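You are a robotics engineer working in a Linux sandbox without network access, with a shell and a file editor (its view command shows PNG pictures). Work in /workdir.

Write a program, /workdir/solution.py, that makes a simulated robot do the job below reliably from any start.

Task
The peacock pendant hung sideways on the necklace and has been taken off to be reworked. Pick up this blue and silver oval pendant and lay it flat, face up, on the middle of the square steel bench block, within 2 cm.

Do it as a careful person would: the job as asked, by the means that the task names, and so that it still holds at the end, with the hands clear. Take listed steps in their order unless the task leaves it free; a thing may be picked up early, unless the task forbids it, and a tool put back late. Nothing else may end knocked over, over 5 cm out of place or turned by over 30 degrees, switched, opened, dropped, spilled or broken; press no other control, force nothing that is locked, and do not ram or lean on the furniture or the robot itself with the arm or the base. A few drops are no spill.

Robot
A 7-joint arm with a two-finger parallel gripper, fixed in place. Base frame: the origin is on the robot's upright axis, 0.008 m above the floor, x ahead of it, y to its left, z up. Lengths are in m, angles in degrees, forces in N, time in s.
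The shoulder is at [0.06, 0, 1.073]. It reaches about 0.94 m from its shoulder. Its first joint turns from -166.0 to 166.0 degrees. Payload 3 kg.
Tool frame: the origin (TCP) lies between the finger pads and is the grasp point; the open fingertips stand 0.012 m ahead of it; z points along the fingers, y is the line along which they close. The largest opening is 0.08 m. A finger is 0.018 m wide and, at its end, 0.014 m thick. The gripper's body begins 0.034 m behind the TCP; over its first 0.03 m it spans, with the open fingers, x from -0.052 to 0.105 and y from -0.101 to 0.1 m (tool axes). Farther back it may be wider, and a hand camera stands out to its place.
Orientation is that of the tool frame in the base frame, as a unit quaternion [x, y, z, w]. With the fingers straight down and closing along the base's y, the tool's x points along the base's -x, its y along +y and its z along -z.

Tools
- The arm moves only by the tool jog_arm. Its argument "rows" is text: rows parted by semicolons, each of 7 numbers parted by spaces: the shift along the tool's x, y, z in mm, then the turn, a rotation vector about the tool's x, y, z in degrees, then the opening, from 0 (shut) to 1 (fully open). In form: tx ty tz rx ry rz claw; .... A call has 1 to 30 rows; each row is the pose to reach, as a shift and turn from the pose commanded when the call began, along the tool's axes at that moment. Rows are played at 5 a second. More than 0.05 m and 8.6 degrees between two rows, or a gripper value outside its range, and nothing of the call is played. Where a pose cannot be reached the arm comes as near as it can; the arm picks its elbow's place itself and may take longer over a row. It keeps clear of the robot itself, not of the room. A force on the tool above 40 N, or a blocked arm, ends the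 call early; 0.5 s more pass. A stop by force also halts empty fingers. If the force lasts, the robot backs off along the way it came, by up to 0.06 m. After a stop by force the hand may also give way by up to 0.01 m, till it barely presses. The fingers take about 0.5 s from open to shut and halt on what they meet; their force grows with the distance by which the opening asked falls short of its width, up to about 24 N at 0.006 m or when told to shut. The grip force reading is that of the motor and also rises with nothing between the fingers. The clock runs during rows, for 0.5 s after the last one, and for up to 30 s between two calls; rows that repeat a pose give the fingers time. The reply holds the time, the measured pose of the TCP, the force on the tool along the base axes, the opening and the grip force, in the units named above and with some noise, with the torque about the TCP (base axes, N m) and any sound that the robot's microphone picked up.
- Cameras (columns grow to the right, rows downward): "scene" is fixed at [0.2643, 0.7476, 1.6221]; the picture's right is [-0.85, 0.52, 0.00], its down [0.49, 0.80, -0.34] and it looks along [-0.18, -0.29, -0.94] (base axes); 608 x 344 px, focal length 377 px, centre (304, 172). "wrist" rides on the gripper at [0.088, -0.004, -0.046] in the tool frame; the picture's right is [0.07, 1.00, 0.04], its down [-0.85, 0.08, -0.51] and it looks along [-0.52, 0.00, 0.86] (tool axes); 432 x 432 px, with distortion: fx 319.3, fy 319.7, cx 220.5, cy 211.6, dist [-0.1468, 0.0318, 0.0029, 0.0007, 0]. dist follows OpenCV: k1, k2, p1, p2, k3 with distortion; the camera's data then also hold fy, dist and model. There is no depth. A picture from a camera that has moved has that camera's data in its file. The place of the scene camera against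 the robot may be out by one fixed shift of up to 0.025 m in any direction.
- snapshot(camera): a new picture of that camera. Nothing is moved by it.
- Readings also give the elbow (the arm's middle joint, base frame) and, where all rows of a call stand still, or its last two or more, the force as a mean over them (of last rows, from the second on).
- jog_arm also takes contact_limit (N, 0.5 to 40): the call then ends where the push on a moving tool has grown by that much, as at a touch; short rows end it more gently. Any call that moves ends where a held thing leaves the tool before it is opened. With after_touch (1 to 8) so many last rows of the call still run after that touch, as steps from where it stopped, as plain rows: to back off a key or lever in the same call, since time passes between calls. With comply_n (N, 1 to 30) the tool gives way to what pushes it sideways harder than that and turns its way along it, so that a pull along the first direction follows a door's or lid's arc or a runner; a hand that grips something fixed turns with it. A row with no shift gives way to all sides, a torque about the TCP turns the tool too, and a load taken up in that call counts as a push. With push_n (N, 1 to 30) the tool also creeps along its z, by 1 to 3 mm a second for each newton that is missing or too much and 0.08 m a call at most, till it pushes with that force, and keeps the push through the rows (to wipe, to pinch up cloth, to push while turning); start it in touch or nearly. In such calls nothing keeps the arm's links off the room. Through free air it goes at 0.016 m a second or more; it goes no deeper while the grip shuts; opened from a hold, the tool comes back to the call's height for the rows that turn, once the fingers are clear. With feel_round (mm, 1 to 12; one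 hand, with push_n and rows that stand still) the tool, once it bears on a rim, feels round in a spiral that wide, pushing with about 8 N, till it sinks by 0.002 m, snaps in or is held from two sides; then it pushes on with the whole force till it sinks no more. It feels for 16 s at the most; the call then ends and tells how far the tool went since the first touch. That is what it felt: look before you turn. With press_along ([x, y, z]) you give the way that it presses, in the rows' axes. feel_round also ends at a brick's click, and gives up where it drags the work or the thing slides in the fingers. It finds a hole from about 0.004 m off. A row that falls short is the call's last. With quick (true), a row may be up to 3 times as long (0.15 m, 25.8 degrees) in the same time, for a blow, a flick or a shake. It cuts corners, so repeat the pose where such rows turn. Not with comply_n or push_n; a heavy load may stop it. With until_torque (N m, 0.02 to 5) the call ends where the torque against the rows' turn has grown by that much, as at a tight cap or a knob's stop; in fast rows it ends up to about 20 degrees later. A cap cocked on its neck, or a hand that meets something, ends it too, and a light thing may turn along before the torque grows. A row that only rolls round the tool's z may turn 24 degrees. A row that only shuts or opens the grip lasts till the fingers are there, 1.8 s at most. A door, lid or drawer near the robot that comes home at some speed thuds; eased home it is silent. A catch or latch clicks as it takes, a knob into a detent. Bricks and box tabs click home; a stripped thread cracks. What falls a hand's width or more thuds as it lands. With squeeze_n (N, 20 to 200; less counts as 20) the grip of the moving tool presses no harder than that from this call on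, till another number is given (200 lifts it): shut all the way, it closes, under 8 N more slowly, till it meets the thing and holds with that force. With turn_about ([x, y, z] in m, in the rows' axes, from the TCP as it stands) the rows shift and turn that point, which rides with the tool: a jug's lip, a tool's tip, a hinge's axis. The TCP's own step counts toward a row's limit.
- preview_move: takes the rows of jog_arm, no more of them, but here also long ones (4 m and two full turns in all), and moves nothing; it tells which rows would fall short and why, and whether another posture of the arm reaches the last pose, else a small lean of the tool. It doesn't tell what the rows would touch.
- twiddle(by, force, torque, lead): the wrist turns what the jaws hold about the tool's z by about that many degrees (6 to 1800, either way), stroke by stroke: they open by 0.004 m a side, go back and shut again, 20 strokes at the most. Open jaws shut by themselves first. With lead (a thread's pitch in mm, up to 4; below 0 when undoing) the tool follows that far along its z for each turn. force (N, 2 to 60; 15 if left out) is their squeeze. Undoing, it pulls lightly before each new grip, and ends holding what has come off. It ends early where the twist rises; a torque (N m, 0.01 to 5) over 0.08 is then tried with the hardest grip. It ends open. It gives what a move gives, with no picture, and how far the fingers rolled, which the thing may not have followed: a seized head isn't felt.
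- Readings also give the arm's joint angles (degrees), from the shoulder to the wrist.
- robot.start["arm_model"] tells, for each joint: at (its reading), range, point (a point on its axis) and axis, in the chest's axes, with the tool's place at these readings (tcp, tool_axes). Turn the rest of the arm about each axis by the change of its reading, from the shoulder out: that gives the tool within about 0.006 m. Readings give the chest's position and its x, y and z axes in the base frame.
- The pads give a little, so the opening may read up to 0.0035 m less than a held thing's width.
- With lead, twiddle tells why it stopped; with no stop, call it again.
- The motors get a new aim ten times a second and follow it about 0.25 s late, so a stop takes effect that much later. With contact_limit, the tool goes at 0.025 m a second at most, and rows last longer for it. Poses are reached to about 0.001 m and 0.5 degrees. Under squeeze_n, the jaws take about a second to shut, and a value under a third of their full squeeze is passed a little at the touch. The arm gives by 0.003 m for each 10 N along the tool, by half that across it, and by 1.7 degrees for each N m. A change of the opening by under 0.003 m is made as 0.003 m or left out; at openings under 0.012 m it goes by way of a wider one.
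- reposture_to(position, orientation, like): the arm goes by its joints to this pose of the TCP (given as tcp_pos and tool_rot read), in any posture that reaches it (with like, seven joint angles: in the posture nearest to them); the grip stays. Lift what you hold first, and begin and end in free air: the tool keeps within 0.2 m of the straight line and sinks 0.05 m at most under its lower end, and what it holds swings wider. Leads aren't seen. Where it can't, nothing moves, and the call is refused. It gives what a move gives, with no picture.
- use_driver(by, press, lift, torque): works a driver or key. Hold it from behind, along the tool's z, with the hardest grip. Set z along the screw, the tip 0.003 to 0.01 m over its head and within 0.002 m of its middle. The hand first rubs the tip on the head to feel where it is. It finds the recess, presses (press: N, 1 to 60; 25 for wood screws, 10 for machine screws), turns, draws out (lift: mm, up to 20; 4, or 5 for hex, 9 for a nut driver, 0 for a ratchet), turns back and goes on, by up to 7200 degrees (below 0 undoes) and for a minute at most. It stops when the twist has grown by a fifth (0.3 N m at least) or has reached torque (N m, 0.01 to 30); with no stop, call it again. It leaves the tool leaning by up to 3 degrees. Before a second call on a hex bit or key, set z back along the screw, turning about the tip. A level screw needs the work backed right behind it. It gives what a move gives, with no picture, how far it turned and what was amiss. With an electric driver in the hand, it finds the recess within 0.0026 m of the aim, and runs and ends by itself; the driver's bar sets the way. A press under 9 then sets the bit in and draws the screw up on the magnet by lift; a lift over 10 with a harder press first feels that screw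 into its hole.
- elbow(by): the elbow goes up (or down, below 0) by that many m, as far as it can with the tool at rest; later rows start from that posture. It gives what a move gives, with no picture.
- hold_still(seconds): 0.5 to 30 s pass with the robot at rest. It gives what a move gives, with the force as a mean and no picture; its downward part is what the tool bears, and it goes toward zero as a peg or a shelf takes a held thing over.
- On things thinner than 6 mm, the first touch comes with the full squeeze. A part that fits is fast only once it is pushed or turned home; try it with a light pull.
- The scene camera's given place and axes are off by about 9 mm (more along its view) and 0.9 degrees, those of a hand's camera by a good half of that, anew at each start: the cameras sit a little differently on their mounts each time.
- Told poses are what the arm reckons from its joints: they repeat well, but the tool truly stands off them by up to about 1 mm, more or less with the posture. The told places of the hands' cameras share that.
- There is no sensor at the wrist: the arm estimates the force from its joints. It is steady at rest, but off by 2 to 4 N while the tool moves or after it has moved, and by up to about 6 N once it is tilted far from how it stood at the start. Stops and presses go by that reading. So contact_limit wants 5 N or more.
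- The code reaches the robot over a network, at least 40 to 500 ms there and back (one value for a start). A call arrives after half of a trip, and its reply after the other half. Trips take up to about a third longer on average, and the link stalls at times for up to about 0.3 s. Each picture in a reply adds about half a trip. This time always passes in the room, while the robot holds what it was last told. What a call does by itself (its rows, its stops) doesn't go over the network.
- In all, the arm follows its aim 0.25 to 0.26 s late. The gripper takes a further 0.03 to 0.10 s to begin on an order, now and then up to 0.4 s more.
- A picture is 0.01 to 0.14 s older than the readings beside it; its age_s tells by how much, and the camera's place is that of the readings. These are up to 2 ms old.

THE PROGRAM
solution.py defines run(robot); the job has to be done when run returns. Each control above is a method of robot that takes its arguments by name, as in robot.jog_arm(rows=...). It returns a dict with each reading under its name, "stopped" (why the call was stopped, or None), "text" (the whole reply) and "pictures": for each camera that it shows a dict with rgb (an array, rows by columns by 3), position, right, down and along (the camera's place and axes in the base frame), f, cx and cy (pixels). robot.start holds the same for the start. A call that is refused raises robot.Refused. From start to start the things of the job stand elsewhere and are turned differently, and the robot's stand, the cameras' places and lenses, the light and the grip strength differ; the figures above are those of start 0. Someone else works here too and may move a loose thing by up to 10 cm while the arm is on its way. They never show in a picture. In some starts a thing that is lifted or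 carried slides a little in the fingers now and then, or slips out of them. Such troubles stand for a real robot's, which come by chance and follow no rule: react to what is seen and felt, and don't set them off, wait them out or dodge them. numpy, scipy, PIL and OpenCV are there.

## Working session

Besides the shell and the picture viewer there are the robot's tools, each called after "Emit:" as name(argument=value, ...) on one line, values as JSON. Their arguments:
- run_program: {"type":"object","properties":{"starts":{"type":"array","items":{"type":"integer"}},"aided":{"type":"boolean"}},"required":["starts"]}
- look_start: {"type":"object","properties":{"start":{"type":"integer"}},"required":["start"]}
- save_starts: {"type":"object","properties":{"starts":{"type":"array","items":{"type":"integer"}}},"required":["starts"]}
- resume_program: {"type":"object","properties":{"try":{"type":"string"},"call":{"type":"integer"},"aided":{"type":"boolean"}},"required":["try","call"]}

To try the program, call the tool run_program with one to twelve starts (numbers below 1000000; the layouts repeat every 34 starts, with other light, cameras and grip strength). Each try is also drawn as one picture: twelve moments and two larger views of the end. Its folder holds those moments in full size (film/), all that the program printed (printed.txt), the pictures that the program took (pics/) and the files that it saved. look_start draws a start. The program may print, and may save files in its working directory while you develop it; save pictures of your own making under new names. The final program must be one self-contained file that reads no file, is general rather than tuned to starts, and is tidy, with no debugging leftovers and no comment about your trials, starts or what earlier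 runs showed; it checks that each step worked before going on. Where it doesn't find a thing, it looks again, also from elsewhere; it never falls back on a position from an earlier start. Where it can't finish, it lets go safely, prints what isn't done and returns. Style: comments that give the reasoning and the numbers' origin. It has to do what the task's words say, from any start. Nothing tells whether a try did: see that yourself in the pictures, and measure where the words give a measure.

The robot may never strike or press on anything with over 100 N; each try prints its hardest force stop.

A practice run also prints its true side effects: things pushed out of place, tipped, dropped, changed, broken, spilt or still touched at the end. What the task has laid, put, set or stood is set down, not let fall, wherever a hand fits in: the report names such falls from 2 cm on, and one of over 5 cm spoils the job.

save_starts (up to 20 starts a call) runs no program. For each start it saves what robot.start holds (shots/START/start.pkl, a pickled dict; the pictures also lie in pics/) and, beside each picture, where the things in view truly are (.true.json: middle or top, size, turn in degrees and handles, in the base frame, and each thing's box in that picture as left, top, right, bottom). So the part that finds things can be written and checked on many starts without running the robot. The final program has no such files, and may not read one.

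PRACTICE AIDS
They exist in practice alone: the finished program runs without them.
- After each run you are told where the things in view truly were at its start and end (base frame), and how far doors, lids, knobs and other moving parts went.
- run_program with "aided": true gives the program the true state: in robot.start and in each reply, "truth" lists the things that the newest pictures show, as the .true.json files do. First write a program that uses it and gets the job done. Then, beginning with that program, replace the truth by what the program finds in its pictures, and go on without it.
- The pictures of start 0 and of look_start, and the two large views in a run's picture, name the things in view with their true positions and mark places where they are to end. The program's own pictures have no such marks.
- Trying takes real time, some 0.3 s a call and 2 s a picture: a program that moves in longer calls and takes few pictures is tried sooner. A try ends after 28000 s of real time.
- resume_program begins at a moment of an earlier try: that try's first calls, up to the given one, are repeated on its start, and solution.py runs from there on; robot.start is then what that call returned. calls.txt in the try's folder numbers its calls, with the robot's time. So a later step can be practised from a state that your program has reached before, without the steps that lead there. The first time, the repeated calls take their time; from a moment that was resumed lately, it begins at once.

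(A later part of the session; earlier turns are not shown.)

View /tmp/last.png

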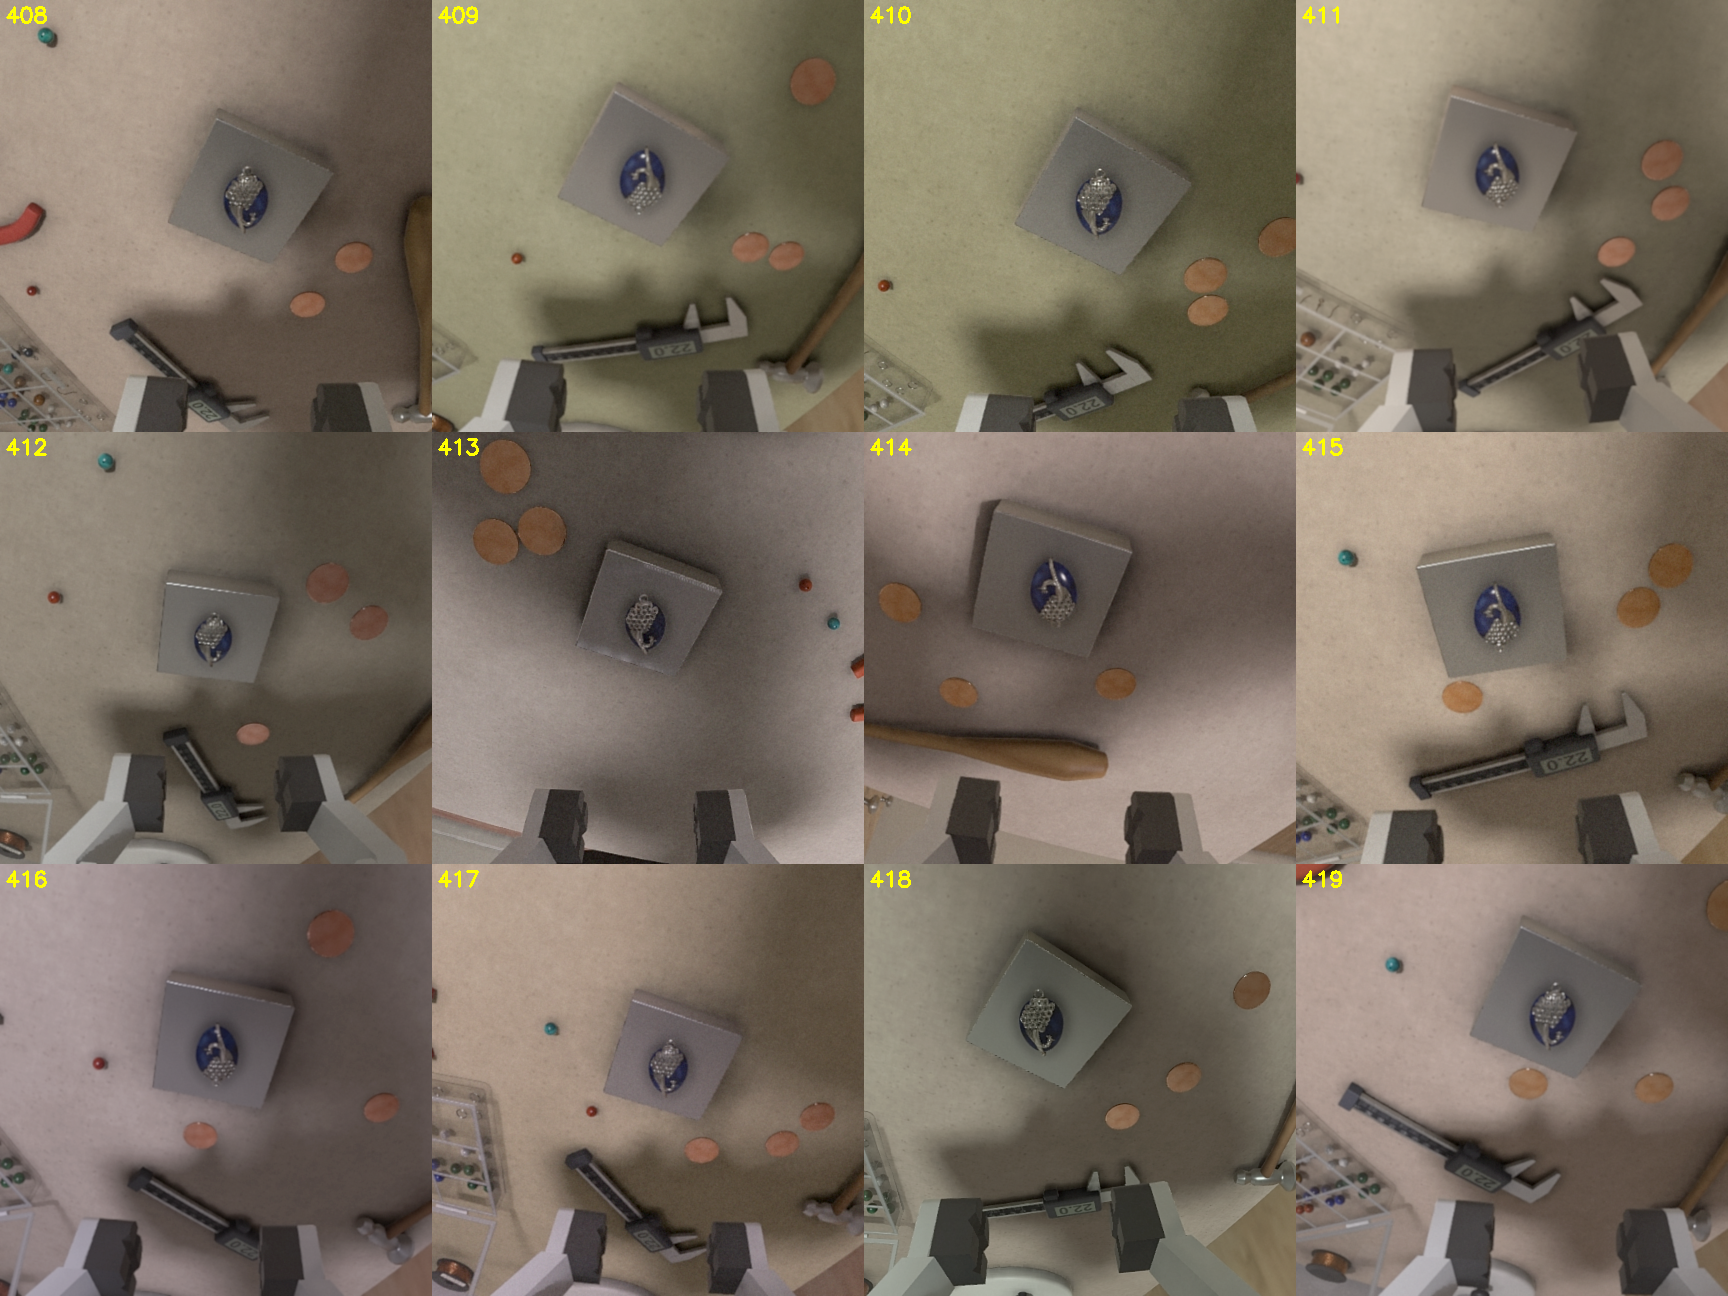

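View /tmp/seq.png

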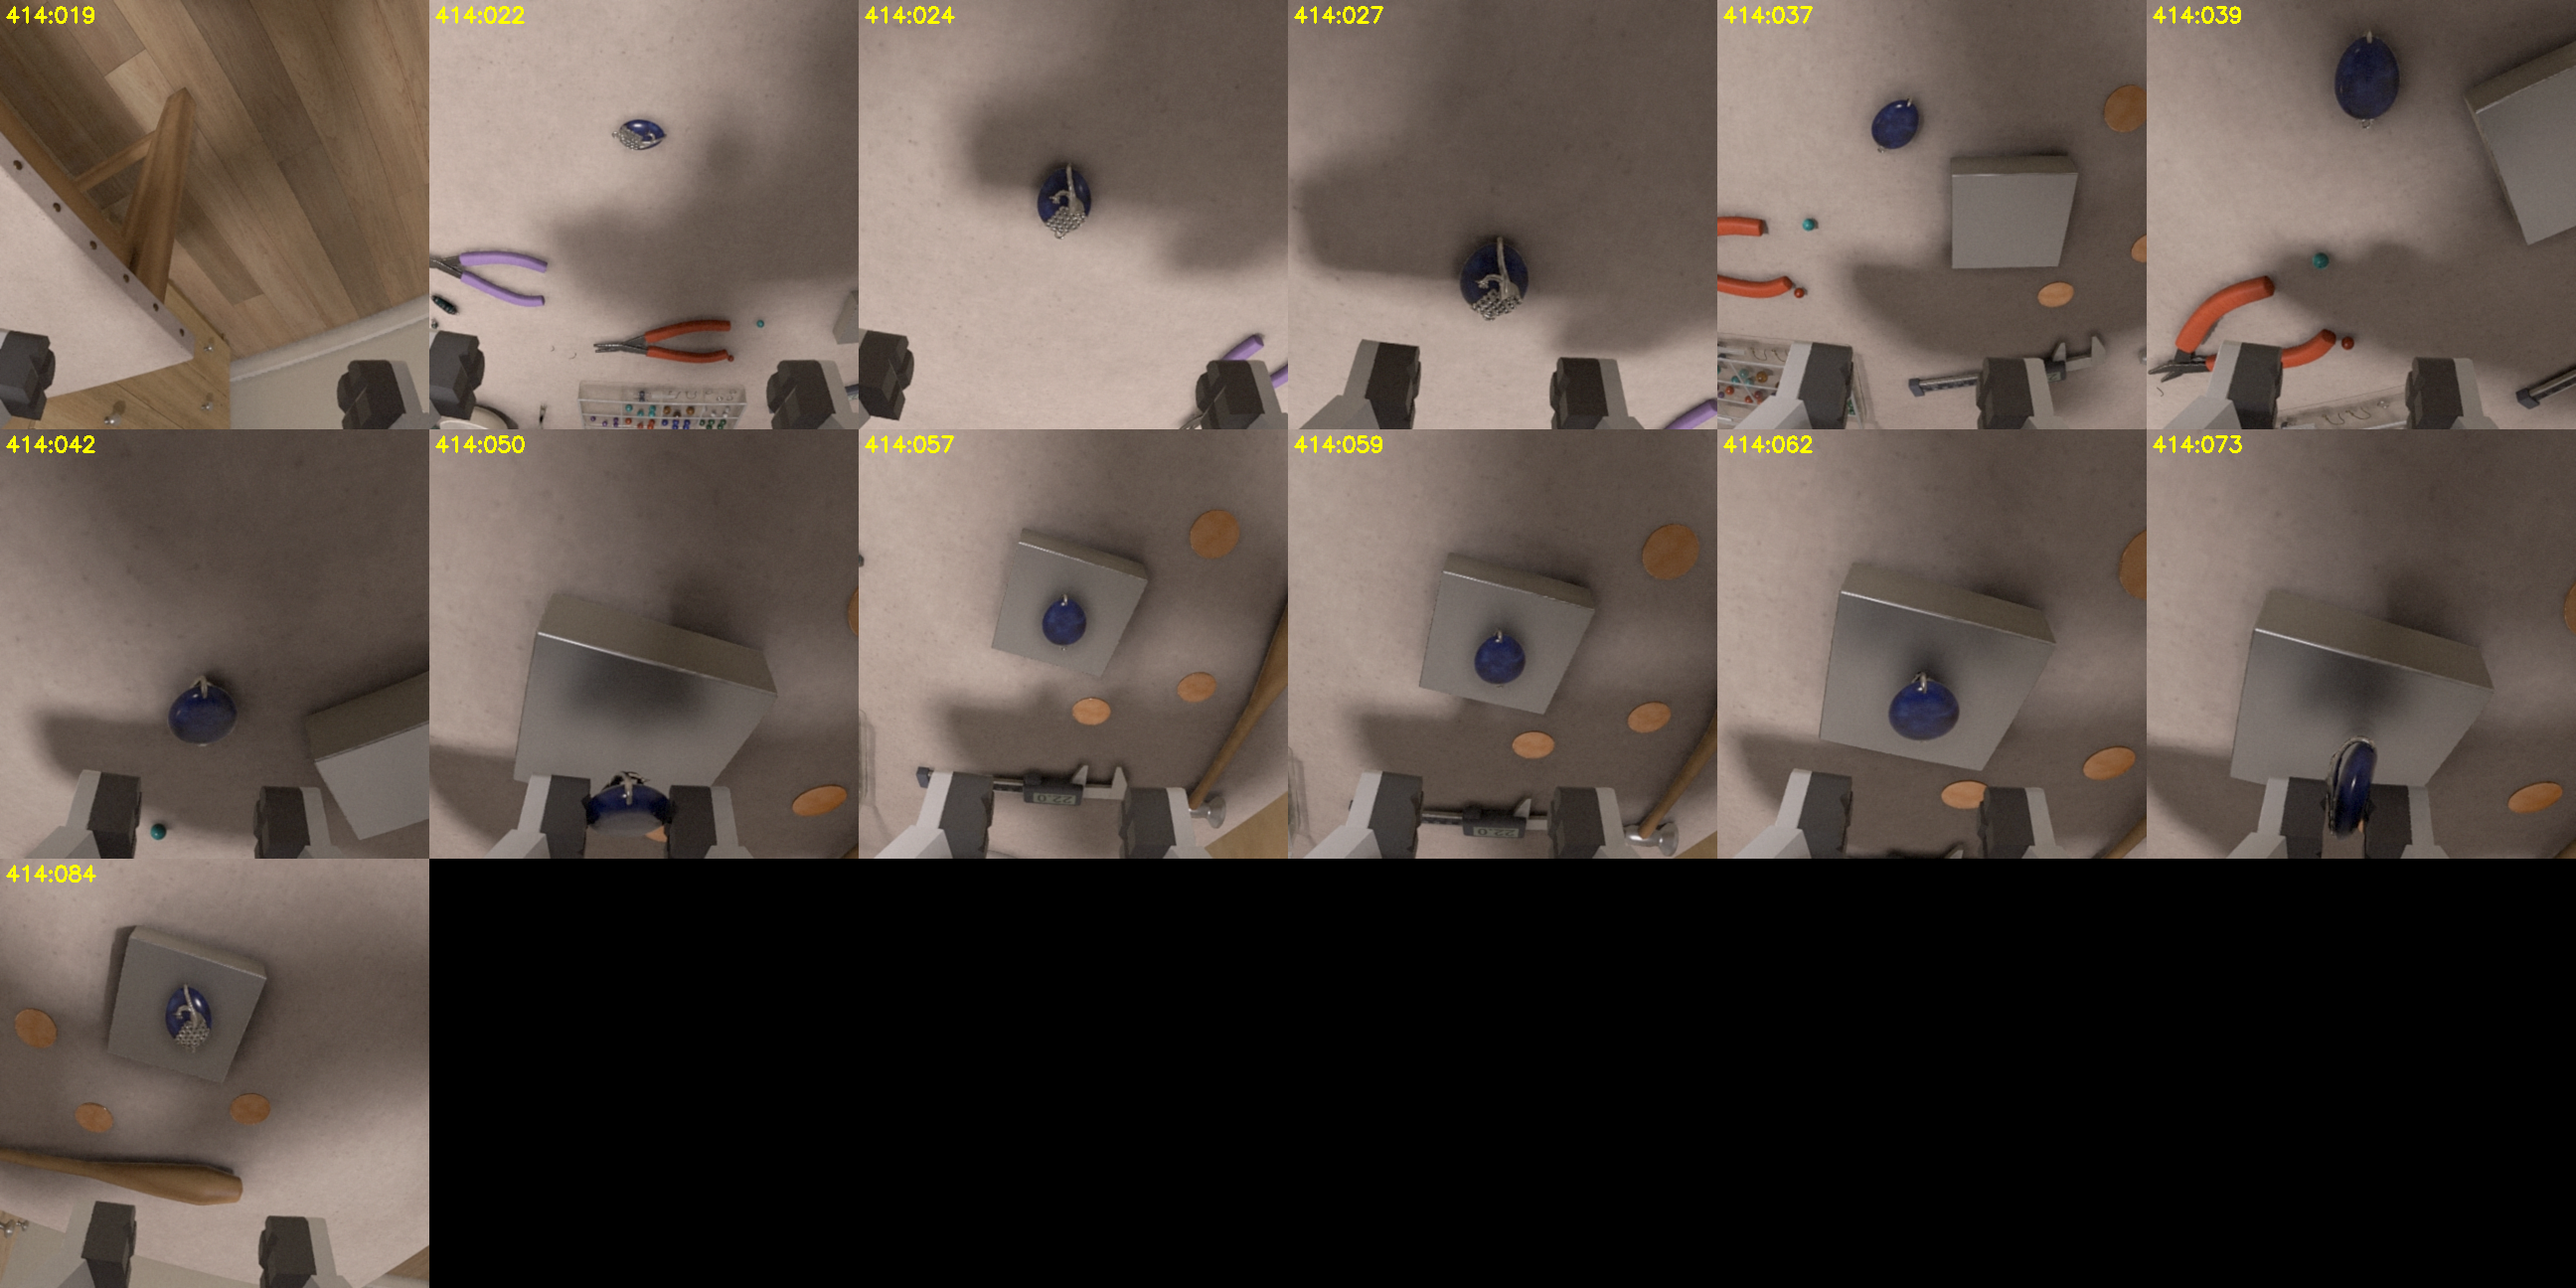

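Emit:
run_program(starts=[420,421,422,423,424,425,426,427,428,429,430])

```text
start 420: the program ran to its end; ended at 50 s after 33 calls; force stops 0; side effects: none; picture: runs/045_start420/film.png
truly, at the start (base frame, m): peacock pendant middle [0.268, 0.39, 0.759], turned -30.0 degrees; bench block face top [0.301, 0.674, 0.772], turned -60.0 degrees
truly, at the end (base frame, m): peacock pendant middle [0.301, 0.674, 0.778], turned -18.0 degrees; bench block face top [0.301, 0.674, 0.772], turned -60.0 degrees; turquoise bead middle [0.355, 0.605, 0.757], turned -40.0 degrees; steel bench block middle [0.301, 0.674, 0.762], turned -54.0 degrees; carnelian bead middle [0.434, 0.617, 0.757], turned -15.0 degrees; flat-nose pliers handle middle [0.447, 0.595, 0.757], turned to -0.0 degrees (shut 17.0, open 0.0); copper disc middle [0.27, 0.748, 0.754], turned -100.0 degrees; copper disc middle [0.273, 0.775, 0.754], turned -60.0 degrees; flat-nose pliers middle [0.482, 0.588, 0.757], turned 66.0 degrees; copper disc middle [0.304, 0.786, 0.754], turned -60.0 degrees; digital caliper middle [0.361, 0.78, 0.757], turned -82.0 degrees; caliper slide middle [0.37, 0.81, 0.759], slid to 0.022 (shut 0.0, open 0.1); chasing hammer middle [0.228, 0.803, 0.765], turned 78.0 degrees; stone bead link middle [0.525, 0.764, 0.761], turned -92.0 degrees; stone bead link middle [0.54, 0.76, 0.761], turned -117.0 degrees; turquoise bead middle [0.56, 0.74, 0.762], turned 86.0 degrees
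truly, parts that move: flat-nose pliers handle turns from 17 (shut) to 0 (open) degrees: -0 at the start, -0 to -0 on the way, -0 at the end; caliper slide slides from 0 (shut) to 100 (open) mm: 22 at the start, 22 to 22 on the way, 22 at the end; chain-nose pliers handle turns from 17 (shut) to 0 (open) degrees: -0 at the start, -0 to -0 on the way, -0 at the end; bead box lid turns from 0 (shut) to 105 (open) degrees: 105 at the start, 105 to 105 on the way, 105 at the end
Done: the pendant lies face up on the middle of the bench block.

start 421: the program ran to its end; ended at 66 s after 37 calls; force stops 0; side effects: none; picture: runs/045_start421/film.png
truly, at the start (base frame, m): peacock pendant middle [0.294, 0.568, 0.768], turned -170.0 degrees; bench block face top [0.365, 0.701, 0.782], turned -40.0 degrees
truly, at the end (base frame, m): peacock pendant middle [0.365, 0.701, 0.787], turned 156.0 degrees; bench block face top [0.365, 0.701, 0.782], turned -40.0 degrees; flat-nose pliers handle middle [0.429, 0.532, 0.767], turned to -0.0 degrees (shut 17.0, open 0.0); steel bench block middle [0.365, 0.701, 0.772], turned -34.0 degrees; turquoise bead middle [0.436, 0.64, 0.767], turned -32.0 degrees; flat-nose pliers middle [0.467, 0.534, 0.767], turned 80.0 degrees; copper disc middle [0.267, 0.732, 0.763], turned 6.0 degrees; copper disc middle [0.3, 0.76, 0.763], turned 1.0 degrees; copper disc middle [0.327, 0.784, 0.763], turned -91.0 degrees; carnelian bead middle [0.469, 0.717, 0.767], turned -49.0 degrees; digital caliper middle [0.43, 0.824, 0.767], turned -26.0 degrees; caliper slide middle [0.411, 0.848, 0.769], slid to 0.022 (shut 0.0, open 0.1); stone bead link middle [0.63, 0.681, 0.771], turned -78.0 degrees; stone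 bead link middle [0.646, 0.682, 0.771], turned -103.0 degrees; turquoise bead middle [0.668, 0.698, 0.772], turned 6.0 degrees; chasing hammer middle [0.274, 0.893, 0.775], turned 51.0 degrees
truly, parts that move: flat-nose pliers handle turns from 17 (shut) to 0 (open) degrees: -0 at the start, -0 to -0 on the way, -0 at the end; caliper slide slides from 0 (shut) to 100 (open) mm: 22 at the start, 22 to 22 on the way, 22 at the end
Done: the pendant lies face up on the middle of the bench block.

start 422: the program ran to its end; ended at 65 s after 38 calls; force stops 0; side effects: none; picture: runs/045_start422/film.png
truly, at the start (base frame, m): peacock pendant middle [0.467, 0.278, 0.764], turned 169.0 degrees; bench block face top [0.432, 0.612, 0.777], turned -56.0 degrees; chain-nose pliers middle [0.654, 0.292, 0.762], turned -107.0 degrees; chain-nose pliers handle middle [0.689, 0.29, 0.763], turned to -0.0 degrees (shut 17.0, open 0.0); stone bead link middle [0.738, 0.223, 0.762], turned 126.0 degrees; flat-nose pliers middle [0.599, 0.444, 0.763], turned -26.0 degrees; wire-wrapped silk bead middle [0.787, 0.259, 0.763], turned -89.0 degrees; stone bead link middle [0.801, 0.204, 0.762], turned -51.0 degrees; round pendant blank middle [0.808, 0.127, 0.759], turned -51.0 degrees; flat-nose pliers handle middle [0.608, 0.482, 0.763], turned to -0.0 degrees (shut 17.0, open 0.0); wire-wrapped silk bead middle [0.83, 0.194, 0.764], turned -52.0 degrees; small clear bag middle [0.841, 0.258, 0.759]; stone bead link middle [0.856, 0.183, 0.762], turned -146.0 degrees
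truly, at the end (base frame, m): peacock pendant middle [0.433, 0.611, 0.783], turned 147.0 degrees; bench block face top [0.432, 0.612, 0.777], turned -56.0 degrees; steel bench block middle [0.432, 0.612, 0.768], turned -50.0 degrees; copper disc middle [0.41, 0.67, 0.759], turned -7.0 degrees; turquoise bead middle [0.531, 0.559, 0.762], turned 38.0 degrees; copper disc middle [0.373, 0.688, 0.759], turned -80.0 degrees; carnelian bead middle [0.537, 0.601, 0.762], turned -32.0 degrees; copper disc middle [0.47, 0.673, 0.759], turned -104.0 degrees; flat-nose pliers middle [0.599, 0.444, 0.763], turned -26.0 degrees; flat-nose pliers handle middle [0.608, 0.482, 0.763], turned to -0.0 degrees (shut 17.0, open 0.0); digital caliper middle [0.5, 0.761, 0.763], turned -96.0 degrees; stone bead link middle [0.641, 0.642, 0.766], turned -79.0 degrees; caliper slide middle [0.515, 0.787, 0.765], slid to 0.022 (shut 0.0, open 0.1); stone bead link middle [0.657, 0.643, 0.766], turned -104.0 degrees; chasing hammer middle [0.336, 0.789, 0.771], turned 35.0 degrees; turquoise bead middle [0.681, 0.627, 0.767], turned 99.0 degrees
truly, parts that move: chain-nose pliers handle turns from 17 (shut) to 0 (open) degrees: -0 at the start, -0 to -0 on the way, -0 at the end; flat-nose pliers handle turns from 17 (shut) to 0 (open) degrees: -0 at the start, -0 to -0 on the way, -0 at the end; caliper slide slides from 0 (shut) to 100 (open) mm: 22 at the start, 22 to 22 on the way, 22 at the end
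Done: the pendant lies face up on the middle of the bench block.

start 423: the program ran to its end; ended at 58 s after 33 calls; force stops 0; side effects: none; picture: runs/045_start423/film.png
truly, at the start (base frame, m): peacock pendant middle [0.18, 0.553, 0.773], turned 39.0 degrees; bench block face top [0.376, 0.667, 0.786], turned -48.0 degrees; turquoise bead middle [0.423, 0.52, 0.771], turned 41.0 degrees; copper disc middle [0.287, 0.647, 0.768], turned -26.0 degrees; steel bench block middle [0.376, 0.667, 0.777], turned -42.0 degrees
truly, at the end (base frame, m): peacock pendant middle [0.378, 0.669, 0.792], turned -25.0 degrees; bench block face top [0.376, 0.667, 0.786], turned -48.0 degrees; turquoise bead middle [0.423, 0.52, 0.771], turned 41.0 degrees; copper disc middle [0.287, 0.647, 0.768], turned -26.0 degrees; steel bench block middle [0.376, 0.667, 0.777], turned -42.0 degrees; flat-nose pliers handle middle [0.511, 0.572, 0.772], turned to -0.0 degrees (shut 17.0, open 0.0); carnelian bead middle [0.437, 0.702, 0.771], turned -18.0 degrees; copper disc middle [0.414, 0.729, 0.768], turned -88.0 degrees; flat-nose pliers middle [0.547, 0.567, 0.772], turned 69.0 degrees; copper disc middle [0.335, 0.77, 0.768], turned -89.0 degrees; digital caliper middle [0.429, 0.818, 0.772], turned -92.0 degrees; stone bead link middle [0.61, 0.659, 0.775], turned -57.0 degrees; caliper slide middle [0.443, 0.846, 0.774], slid to 0.022 (shut 0.0, open 0.1); stone bead link middle [0.624, 0.665, 0.775], turned -82.0 degrees; chasing hammer middle [0.277, 0.809, 0.78], turned 60.0 degrees; chain-nose pliers handle middle [0.617, 0.398, 0.772], turned to -0.0 degrees (shut 17.0, open 0.0)
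truly, parts that move: flat-nose pliers handle turns from 17 (shut) to 0 (open) degrees: -0 at the start, -0 to -0 on the way, -0 at the end; chain-nose pliers handle turns from 17 (shut) to 0 (open) degrees: -0 at the start, -0 to -0 on the way, -0 at the end; caliper slide slides from 0 (shut) to 100 (open) mm: 22 at the start, 22 to 22 on the way, 22 at the end; bead box lid turns from 0 (shut) to 105 (open) degrees: 94.7 at the start, 94.7 to 94.7 on the way, 94.7 at the end; white task lamp switch turns from 0 (shut) to 60 (open) degrees: 60 at the start, 60 to 60 on the way, 60 at the end; large jump ring end turns from 0 (shut) to 35 (open) degrees: 0 at the start, 0 to 0 on the way, 0 at the end; large jump ring end turns from 0 (shut) to 35 (open) degrees: -0 at the start, -0 to -0 on the way, -0 at the end
Done: the pendant lies face up on the middle of the bench block.

start 424: the program ran to its end; ended at 159 s after 106 calls; force stops 0; side effects: pendant tipped; pendant doesn't lie flat; picture: runs/045_start424/film.png
truly, at the start (base frame, m): peacock pendant middle [0.394, 0.417, 0.769], turned -180.0 degrees; bench block face top [0.266, 0.711, 0.782], turned -47.0 degrees
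truly, at the end (base frame, m): peacock pendant middle [0.308, 0.616, 0.772], turned -101.0 degrees; bench block face top [0.266, 0.711, 0.782], turned -47.0 degrees; flat-nose pliers middle [0.387, 0.608, 0.768], turned 36.0 degrees; flat-nose pliers handle middle [0.359, 0.633, 0.768], turned to -0.0 degrees (shut 17.0, open 0.0); steel bench block middle [0.266, 0.711, 0.773], turned -41.0 degrees; turquoise bead middle [0.335, 0.698, 0.767], turned -22.0 degrees; carnelian bead middle [0.415, 0.69, 0.767], turned 4.0 degrees; copper disc middle [0.299, 0.776, 0.764], turned -67.0 degrees; copper disc middle [0.175, 0.796, 0.764], turned 3.0 degrees; chain-nose pliers middle [0.562, 0.487, 0.768], turned -50.0 degrees; howlite bead middle [0.482, 0.763, 0.771], turned 89.0 degrees; tiger eye bead middle [0.5, 0.762, 0.773], turned 42.0 degrees; copper disc middle [0.182, 0.831, 0.764], turned -37.0 degrees; jasper bead middle [0.452, 0.805, 0.772], turned -5.0 degrees; chain-nose pliers handle middle [0.586, 0.518, 0.768], turned to -0.0 degrees (shut 17.0, open 0.0); tiger eye bead middle [0.531, 0.758, 0.773], turned 136.0 degrees
truly, parts that move: flat-nose pliers handle turns from 17 (shut) to 0 (open) degrees: -0 at the start, -0 to -0 on the way, -0 at the end; chain-nose pliers handle turns from 17 (shut) to 0 (open) degrees: -0 at the start, -0 to -0 on the way, -0 at the end; bead box catch turns from 0 (shut) to 30 (open) degrees: -0 at the start, -0 to -0 on the way, -0 at the end; caliper slide slides from 0 (shut) to 100 (open) mm: 22 at the start, 22 to 22 on the way, 22 at the end; bead box lid turns from 0 (shut) to 105 (open) degrees: 93.4 at the start, 93.4 to 93.4 on the way, 93.4 at the end; large jump ring end turns from 0 (shut) to 35 (open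) degrees: 0 at the start, 0 to 0 on the way, 0 at the end
Not done: the pendant could not be laid face up on the block's middle.

start 425: the program ran to its end; ended at 70 s after 33 calls; force stops 0; side effects: none; picture: runs/045_start425/film.png
truly, at the start (base frame, m): peacock pendant middle [0.191, 0.363, 0.767], turned -70.0 degrees; bench block face top [0.291, 0.693, 0.781], turned -59.0 degrees
truly, at the end (base frame, m): peacock pendant middle [0.291, 0.692, 0.786], turned -21.0 degrees; bench block face top [0.291, 0.693, 0.781], turned -59.0 degrees; steel bench block middle [0.291, 0.693, 0.771], turned -53.0 degrees; turquoise bead middle [0.365, 0.644, 0.765], turned 11.0 degrees; flat-nose pliers middle [0.402, 0.518, 0.766], turned -6.0 degrees; flat-nose pliers handle middle [0.398, 0.555, 0.766], turned to -0.0 degrees (shut 17.0, open 0.0); carnelian bead middle [0.407, 0.634, 0.765], turned -17.0 degrees; copper disc middle [0.147, 0.726, 0.762], turned -57.0 degrees; copper disc middle [0.18, 0.746, 0.762], turned -89.0 degrees; copper disc middle [0.289, 0.777, 0.762], turned -21.0 degrees; digital caliper middle [0.363, 0.82, 0.766], turned -43.0 degrees; caliper slide middle [0.351, 0.848, 0.768], slid to 0.022 (shut 0.0, open 0.1); stone bead link middle [0.539, 0.658, 0.77], turned -58.0 degrees; stone bead link middle [0.554, 0.664, 0.77], turned -83.0 degrees; chasing hammer middle [0.116, 0.845, 0.774], turned 33.0 degrees; turquoise bead middle [0.569, 0.686, 0.77], turned 26.0 degrees
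truly, parts that move: flat-nose pliers handle turns from 17 (shut) to 0 (open) degrees: -0 at the start, -0 to -0 on the way, -0 at the end; caliper slide slides from 0 (shut) to 100 (open) mm: 22 at the start, 22 to 22 on the way, 22 at the end; chain-nose pliers handle turns from 17 (shut) to 0 (open) degrees: -0 at the start, -0 to -0 on the way, -0 at the end; bead box lid turns from 0 (shut) to 105 (open) degrees: 105 at the start, 105 to 105 on the way, 105 at the end
Done: the pendant lies face up on the middle of the bench block.

start 426: the program ran to its end; ended at 49 s after 33 calls; force stops 0; side effects: none; picture: runs/045_start426/film.png
truly, at the start (base frame, m): peacock pendant middle [0.301, 0.417, 0.758], turned -54.0 degrees; bench block face top [0.311, 0.696, 0.771], turned -21.0 degrees; turquoise bead middle [0.324, 0.587, 0.756], turned 51.0 degrees; copper disc middle [0.189, 0.67, 0.753], turned -19.0 degrees; steel bench block middle [0.311, 0.696, 0.762], turned -15.0 degrees
truly, at the end (base frame, m): peacock pendant middle [0.312, 0.698, 0.777], turned -24.0 degrees; bench block face top [0.311, 0.697, 0.771], turned -21.0 degrees; turquoise bead middle [0.324, 0.587, 0.756], turned 51.0 degrees; steel bench block middle [0.311, 0.697, 0.762], turned -15.0 degrees; copper disc middle [0.189, 0.67, 0.753], turned -19.0 degrees; flat-nose pliers middle [0.457, 0.625, 0.757], turned -7.0 degrees; carnelian bead middle [0.382, 0.729, 0.756], turned -79.0 degrees; flat-nose pliers handle middle [0.453, 0.658, 0.757], turned to -0.0 degrees (shut 17.0, open 0.0); copper disc middle [0.33, 0.772, 0.753], turned -56.0 degrees; copper disc middle [0.222, 0.797, 0.753], turned -98.0 degrees; stone bead link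 middle [0.516, 0.74, 0.76], turned -62.0 degrees; digital caliper middle [0.346, 0.865, 0.757], turned -60.0 degrees; turquoise bead middle [0.557, 0.737, 0.761], turned 116.0 degrees; caliper slide middle [0.343, 0.896, 0.759], slid to 0.022 (shut 0.0, open 0.1); chain-nose pliers middle [0.589, 0.411, 0.757], turned -20.0 degrees; turquoise bead middle [0.548, 0.766, 0.761], turned 22.0 degrees
truly, parts that move: flat-nose pliers handle turns from 17 (shut) to 0 (open) degrees: -0 at the start, -0 to -0 on the way, -0 at the end; chain-nose pliers handle turns from 17 (shut) to 0 (open) degrees: -0 at the start, -0 to -0 on the way, -0 at the end; caliper slide slides from 0 (shut) to 100 (open) mm: 22 at the start, 22 to 22 on the way, 22 at the end; bead box catch turns from 0 (shut) to 30 (open) degrees: -0 at the start, -0 to -0 on the way, -0 at the end; bead box lid turns from 0 (shut) to 105 (open) degrees: 92.7 at the start, 92.7 to 92.7 on the way, 92.7 at the end; white task lamp switch turns from 0 (shut) to 60 (open) degrees: 60 at the start, 60 to 60 on the way, 60 at the end
Done: the pendant lies face up on the middle of the bench block.

start 427: the program ran to its end; ended at 51 s after 33 calls; force stops 0; side effects: none; picture: runs/045_start427/film.png
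truly, at the start (base frame, m): peacock pendant middle [0.1, 0.607, 0.76], turned 95.0 degrees; bench block face top [0.276, 0.702, 0.774], turned -52.0 degrees
truly, at the end (base frame, m): peacock pendant middle [0.277, 0.702, 0.779], turned 162.0 degrees; bench block face top [0.276, 0.703, 0.774], turned -52.0 degrees; steel bench block middle [0.276, 0.703, 0.764], turned -46.0 degrees; turquoise bead middle [0.378, 0.548, 0.759], turned 57.0 degrees; copper disc middle [0.187, 0.711, 0.755], turned -57.0 degrees; copper disc middle [0.205, 0.738, 0.755], turned 13.0 degrees; carnelian bead middle [0.393, 0.67, 0.759], turned -101.0 degrees; flat-nose pliers middle [0.477, 0.59, 0.759], turned -13.0 degrees; copper disc middle [0.263, 0.795, 0.755], turned -3.0 degrees; flat-nose pliers handle middle [0.478, 0.626, 0.759], turned to -0.0 degrees (shut 17.0, open 0.0); digital caliper middle [0.362, 0.821, 0.759], turned -58.0 degrees; caliper slide middle [0.357, 0.851, 0.761], slid to 0.022 (shut 0.0, open 0.1); chain-nose pliers middle [0.557, 0.461, 0.759], turned -57.0 degrees; stone bead link middle [0.52, 0.738, 0.763], turned -76.0 degrees; stone bead link middle [0.536, 0.739, 0.763], turned -101.0 degrees; chain-nose pliers handle middle [0.581, 0.485, 0.759], turned to -0.0 degrees (shut 17.0, open 0.0)
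truly, parts that move: flat-nose pliers handle turns from 17 (shut) to 0 (open) degrees: -0 at the start, -0 to -0 on the way, -0 at the end; chain-nose pliers handle turns from 17 (shut) to 0 (open) degrees: -0 at the start, -0 to -0 on the way, -0 at the end; caliper slide slides from 0 (shut) to 100 (open) mm: 22 at the start, 22 to 22 on the way, 22 at the end; white task lamp switch turns from 0 (shut) to 60 (open) degrees: 60 at the start, 60 to 60 on the way, 60 at the end
Done: the pendant lies face up on the middle of the bench block.

start 428: the program ran to its end; ended at 67 s after 42 calls; force stops 0; side effects: none; picture: runs/045_start428/film.png
truly, at the start (base frame, m): peacock pendant middle [0.137, 0.526, 0.762], turned -57.0 degrees; bench block face top [0.254, 0.708, 0.776], turned -34.0 degrees; turquoise bead middle [0.313, 0.595, 0.761], turned 54.0 degrees; flat-nose pliers handle middle [0.401, 0.592, 0.761], turned to -0.0 degrees (shut 17.0, open 0.0); flat-nose pliers middle [0.432, 0.575, 0.761], turned 50.0 degrees; carnelian bead middle [0.316, 0.68, 0.761], turned -94.0 degrees; steel bench block middle [0.254, 0.708, 0.766], turned -28.0 degrees; chain-nose pliers middle [0.517, 0.486, 0.761], turned -46.0 degrees; copper disc middle [0.136, 0.751, 0.757], turned -71.0 degrees; chain-nose pliers handle middle [0.536, 0.514, 0.761], turned to -0.0 degrees (shut 17.0, open 0.0); copper disc middle [0.195, 0.77, 0.757], turned -37.0 degrees; copper disc middle [0.171, 0.778, 0.757], turned -24.0 degrees; caliper slide middle [0.246, 0.822, 0.763], slid to 0.022 (shut 0.0, open 0.1); digital caliper middle [0.272, 0.806, 0.761], turned -8.0 degrees; stone bead link middle [0.612, 0.413, 0.761], turned 91.0 degrees
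truly, at the end (base frame, m): peacock pendant middle [0.253, 0.708, 0.781], turned -15.0 degrees; bench block face top [0.254, 0.708, 0.776], turned -34.0 degrees; turquoise bead middle [0.313, 0.595, 0.761], turned 54.0 degrees; steel bench block middle [0.254, 0.708, 0.766], turned -28.0 degrees; carnelian bead middle [0.316, 0.68, 0.761], turned -94.0 degrees; flat-nose pliers handle middle [0.401, 0.592, 0.761], turned to -0.0 degrees (shut 17.0, open 0.0); copper disc middle [0.136, 0.751, 0.757], turned -71.0 degrees; copper disc middle [0.195, 0.77, 0.757], turned -37.0 degrees; flat-nose pliers middle [0.432, 0.575, 0.761], turned 50.0 degrees; copper disc middle [0.171, 0.778, 0.757], turned -24.0 degrees; caliper slide middle [0.246, 0.822, 0.763], slid to 0.022 (shut 0.0, open 0.1); digital caliper middle [0.272, 0.806, 0.761], turned -8.0 degrees; stone bead link middle [0.505, 0.724, 0.765], turned -28.0 degrees; chain-nose pliers handle middle [0.536, 0.514, 0.761], turned to -0.0 degrees (shut 17.0, open 0.0); howlite bead middle [0.463, 0.808, 0.765], turned 56.0 degrees; stone bead link middle [0.515, 0.737, 0.765], turned -53.0 degrees
truly, parts that move: flat-nose pliers handle turns from 17 (shut) to 0 (open) degrees: -0 at the start, -0 to -0 on the way, -0 at the end; chain-nose pliers handle turns from 17 (shut) to 0 (open) degrees: -0 at the start, -0 to -0 on the way, -0 at the end; caliper slide slides from 0 (shut) to 100 (open) mm: 22 at the start, 22 to 22 on the way, 22 at the end; bead box lid turns from 0 (shut) to 105 (open) degrees: 105 at the start, 105 to 105 on the way, 105 at the end; large jump ring end turns from 0 (shut) to 35 (open) degrees: 0 at the start, 0 to 0 on the way, 0 at the end
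Done: the pendant lies face up on the middle of the bench block.

start 429: the program ran to its end; ended at 59 s after 39 calls; force stops 0; side effects: none; picture: runs/045_start429/film.png
truly, at the start (base frame, m): peacock pendant middle [0.309, 0.616, 0.766], turned 67.0 degrees; bench block face top [0.386, 0.679, 0.78], turned -60.0 degrees; copper disc middle [0.276, 0.725, 0.761], turned -51.0 degrees
truly, at the end (base frame, m): peacock pendant middle [0.387, 0.679, 0.785], turned -5.0 degrees; bench block face top [0.386, 0.679, 0.78], turned -60.0 degrees; turquoise bead middle [0.434, 0.576, 0.765], turned -56.0 degrees; steel bench block middle [0.386, 0.679, 0.77], turned -54.0 degrees; copper disc middle [0.276, 0.725, 0.761], turned -51.0 degrees; copper disc middle [0.345, 0.736, 0.761], turned -47.0 degrees; copper disc middle [0.434, 0.728, 0.761], turned -37.0 degrees; caliper slide middle [0.363, 0.786, 0.767], slid to 0.022 (shut 0.0, open 0.1); flat-nose pliers handle middle [0.573, 0.563, 0.765], turned to -0.0 degrees (shut 17.0, open 0.0); flat-nose pliers middle [0.597, 0.535, 0.765], turned 28.0 degrees; digital caliper middle [0.393, 0.781, 0.765], turned 16.0 degrees; carnelian bead middle [0.543, 0.706, 0.765], turned -85.0 degrees; chain-nose pliers middle [0.62, 0.391, 0.765], turned -41.0 degrees; chain-nose pliers handle middle [0.638, 0.425, 0.766], turned to -0.0 degrees (shut 17.0, open 0.0); chasing hammer middle [0.245, 0.844, 0.773], turned 41.0 degrees; howlite bead middle [0.626, 0.754, 0.769], turned 59.0 degrees
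truly, parts that move: caliper slide slides from 0 (shut) to 100 (open) mm: 22 at the start, 22 to 22 on the way, 22 at the end; flat-nose pliers handle turns from 17 (shut) to 0 (open) degrees: -0 at the start, -0 to -0 on the way, -0 at the end; chain-nose pliers handle turns from 17 (shut) to 0 (open) degrees: -0 at the start, -0 to -0 on the way, -0 at the end; large jump ring end turns from 0 (shut) to 35 (open) degrees: 0 at the start, 0 to 0 on the way, 0 at the end; large jump ring end turns from 0 (shut) to 35 (open) degrees: -0 at the start, -0 to -0 on the way, -0 at the end
Done: the pendant lies face up on the middle of the bench block.

start 430: the program ran to its end; ended at 49 s after 33 calls; force stops 0; side effects: none; picture: runs/045_start430/film.png
truly, at the start (base frame, m): peacock pendant middle [0.082, 0.564, 0.767], turned -40.0 degrees; bench block face top [0.362, 0.716, 0.78], turned -39.0 degrees; flat-nose pliers middle [0.479, 0.549, 0.765], turned 11.0 degrees; flat-nose pliers handle middle [0.465, 0.581, 0.766], turned to -0.0 degrees (shut 17.0, open 0.0); chain-nose pliers middle [0.631, 0.357, 0.766], turned -43.0 degrees; chain-nose pliers handle middle [0.65, 0.39, 0.766], turned to -0.0 degrees (shut 17.0, open 0.0); stone bead link middle [0.693, 0.445, 0.765], turned 146.0 degrees; steel bench block middle [0.362, 0.716, 0.771], turned -33.0 degrees; stone bead link middle [0.735, 0.366, 0.765], turned 136.0 degrees; wire-wrapped silk bead middle [0.737, 0.398, 0.766], turned -82.0 degrees; stone bead link middle [0.757, 0.345, 0.765], turned -44.0 degrees; copper disc middle [0.409, 0.763, 0.762], turned -5.0 degrees; copper disc middle [0.258, 0.734, 0.762], turned -54.0 degrees
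truly, at the end (base frame, m): peacock pendant middle [0.36, 0.716, 0.786], turned -26.0 degrees; bench block face top [0.362, 0.716, 0.78], turned -39.0 degrees; turquoise bead middle [0.394, 0.623, 0.765], turned 3.0 degrees; flat-nose pliers middle [0.479, 0.549, 0.765], turned 11.0 degrees; steel bench block middle [0.362, 0.716, 0.771], turned -33.0 degrees; flat-nose pliers handle middle [0.465, 0.581, 0.766], turned to -0.0 degrees (shut 17.0, open 0.0); copper disc middle [0.258, 0.734, 0.762], turned -54.0 degrees; copper disc middle [0.261, 0.781, 0.762], turned -84.0 degrees; copper disc middle [0.409, 0.763, 0.762], turned -5.0 degrees; carnelian bead middle [0.51, 0.693, 0.765], turned -89.0 degrees; digital caliper middle [0.39, 0.785, 0.766], turned -47.0 degrees; caliper slide middle [0.38, 0.813, 0.768], slid to 0.022 (shut 0.0, open 0.1); chasing hammer middle [0.214, 0.855, 0.774], turned 29.0 degrees; stone bead link middle [0.617, 0.726, 0.769], turned -44.0 degrees; chain-nose pliers middle [0.631, 0.357, 0.766], turned -43.0 degrees; stone bead link middle [0.63, 0.736, 0.769], turned -69.0 degrees
truly, parts that move: flat-nose pliers handle turns from 17 (shut) to 0 (open) degrees: -0 at the start, -0 to -0 on the way, -0 at the end; chain-nose pliers handle turns from 17 (shut) to 0 (open) degrees: -0 at the start, -0 to -0 on the way, -0 at the end; caliper slide slides from 0 (shut) to 100 (open) mm: 22 at the start, 22 to 22 on the way, 22 at the end; bead box lid turns from 0 (shut) to 105 (open) degrees: 95 at the start, 95 to 95 on the way, 95 at the end; white task lamp switch turns from 0 (shut) to 60 (open) degrees: 60 at the start, 60 to 60 on the way, 60 at the end
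Done: the pendant lies face up on the middle of the bench block.
```

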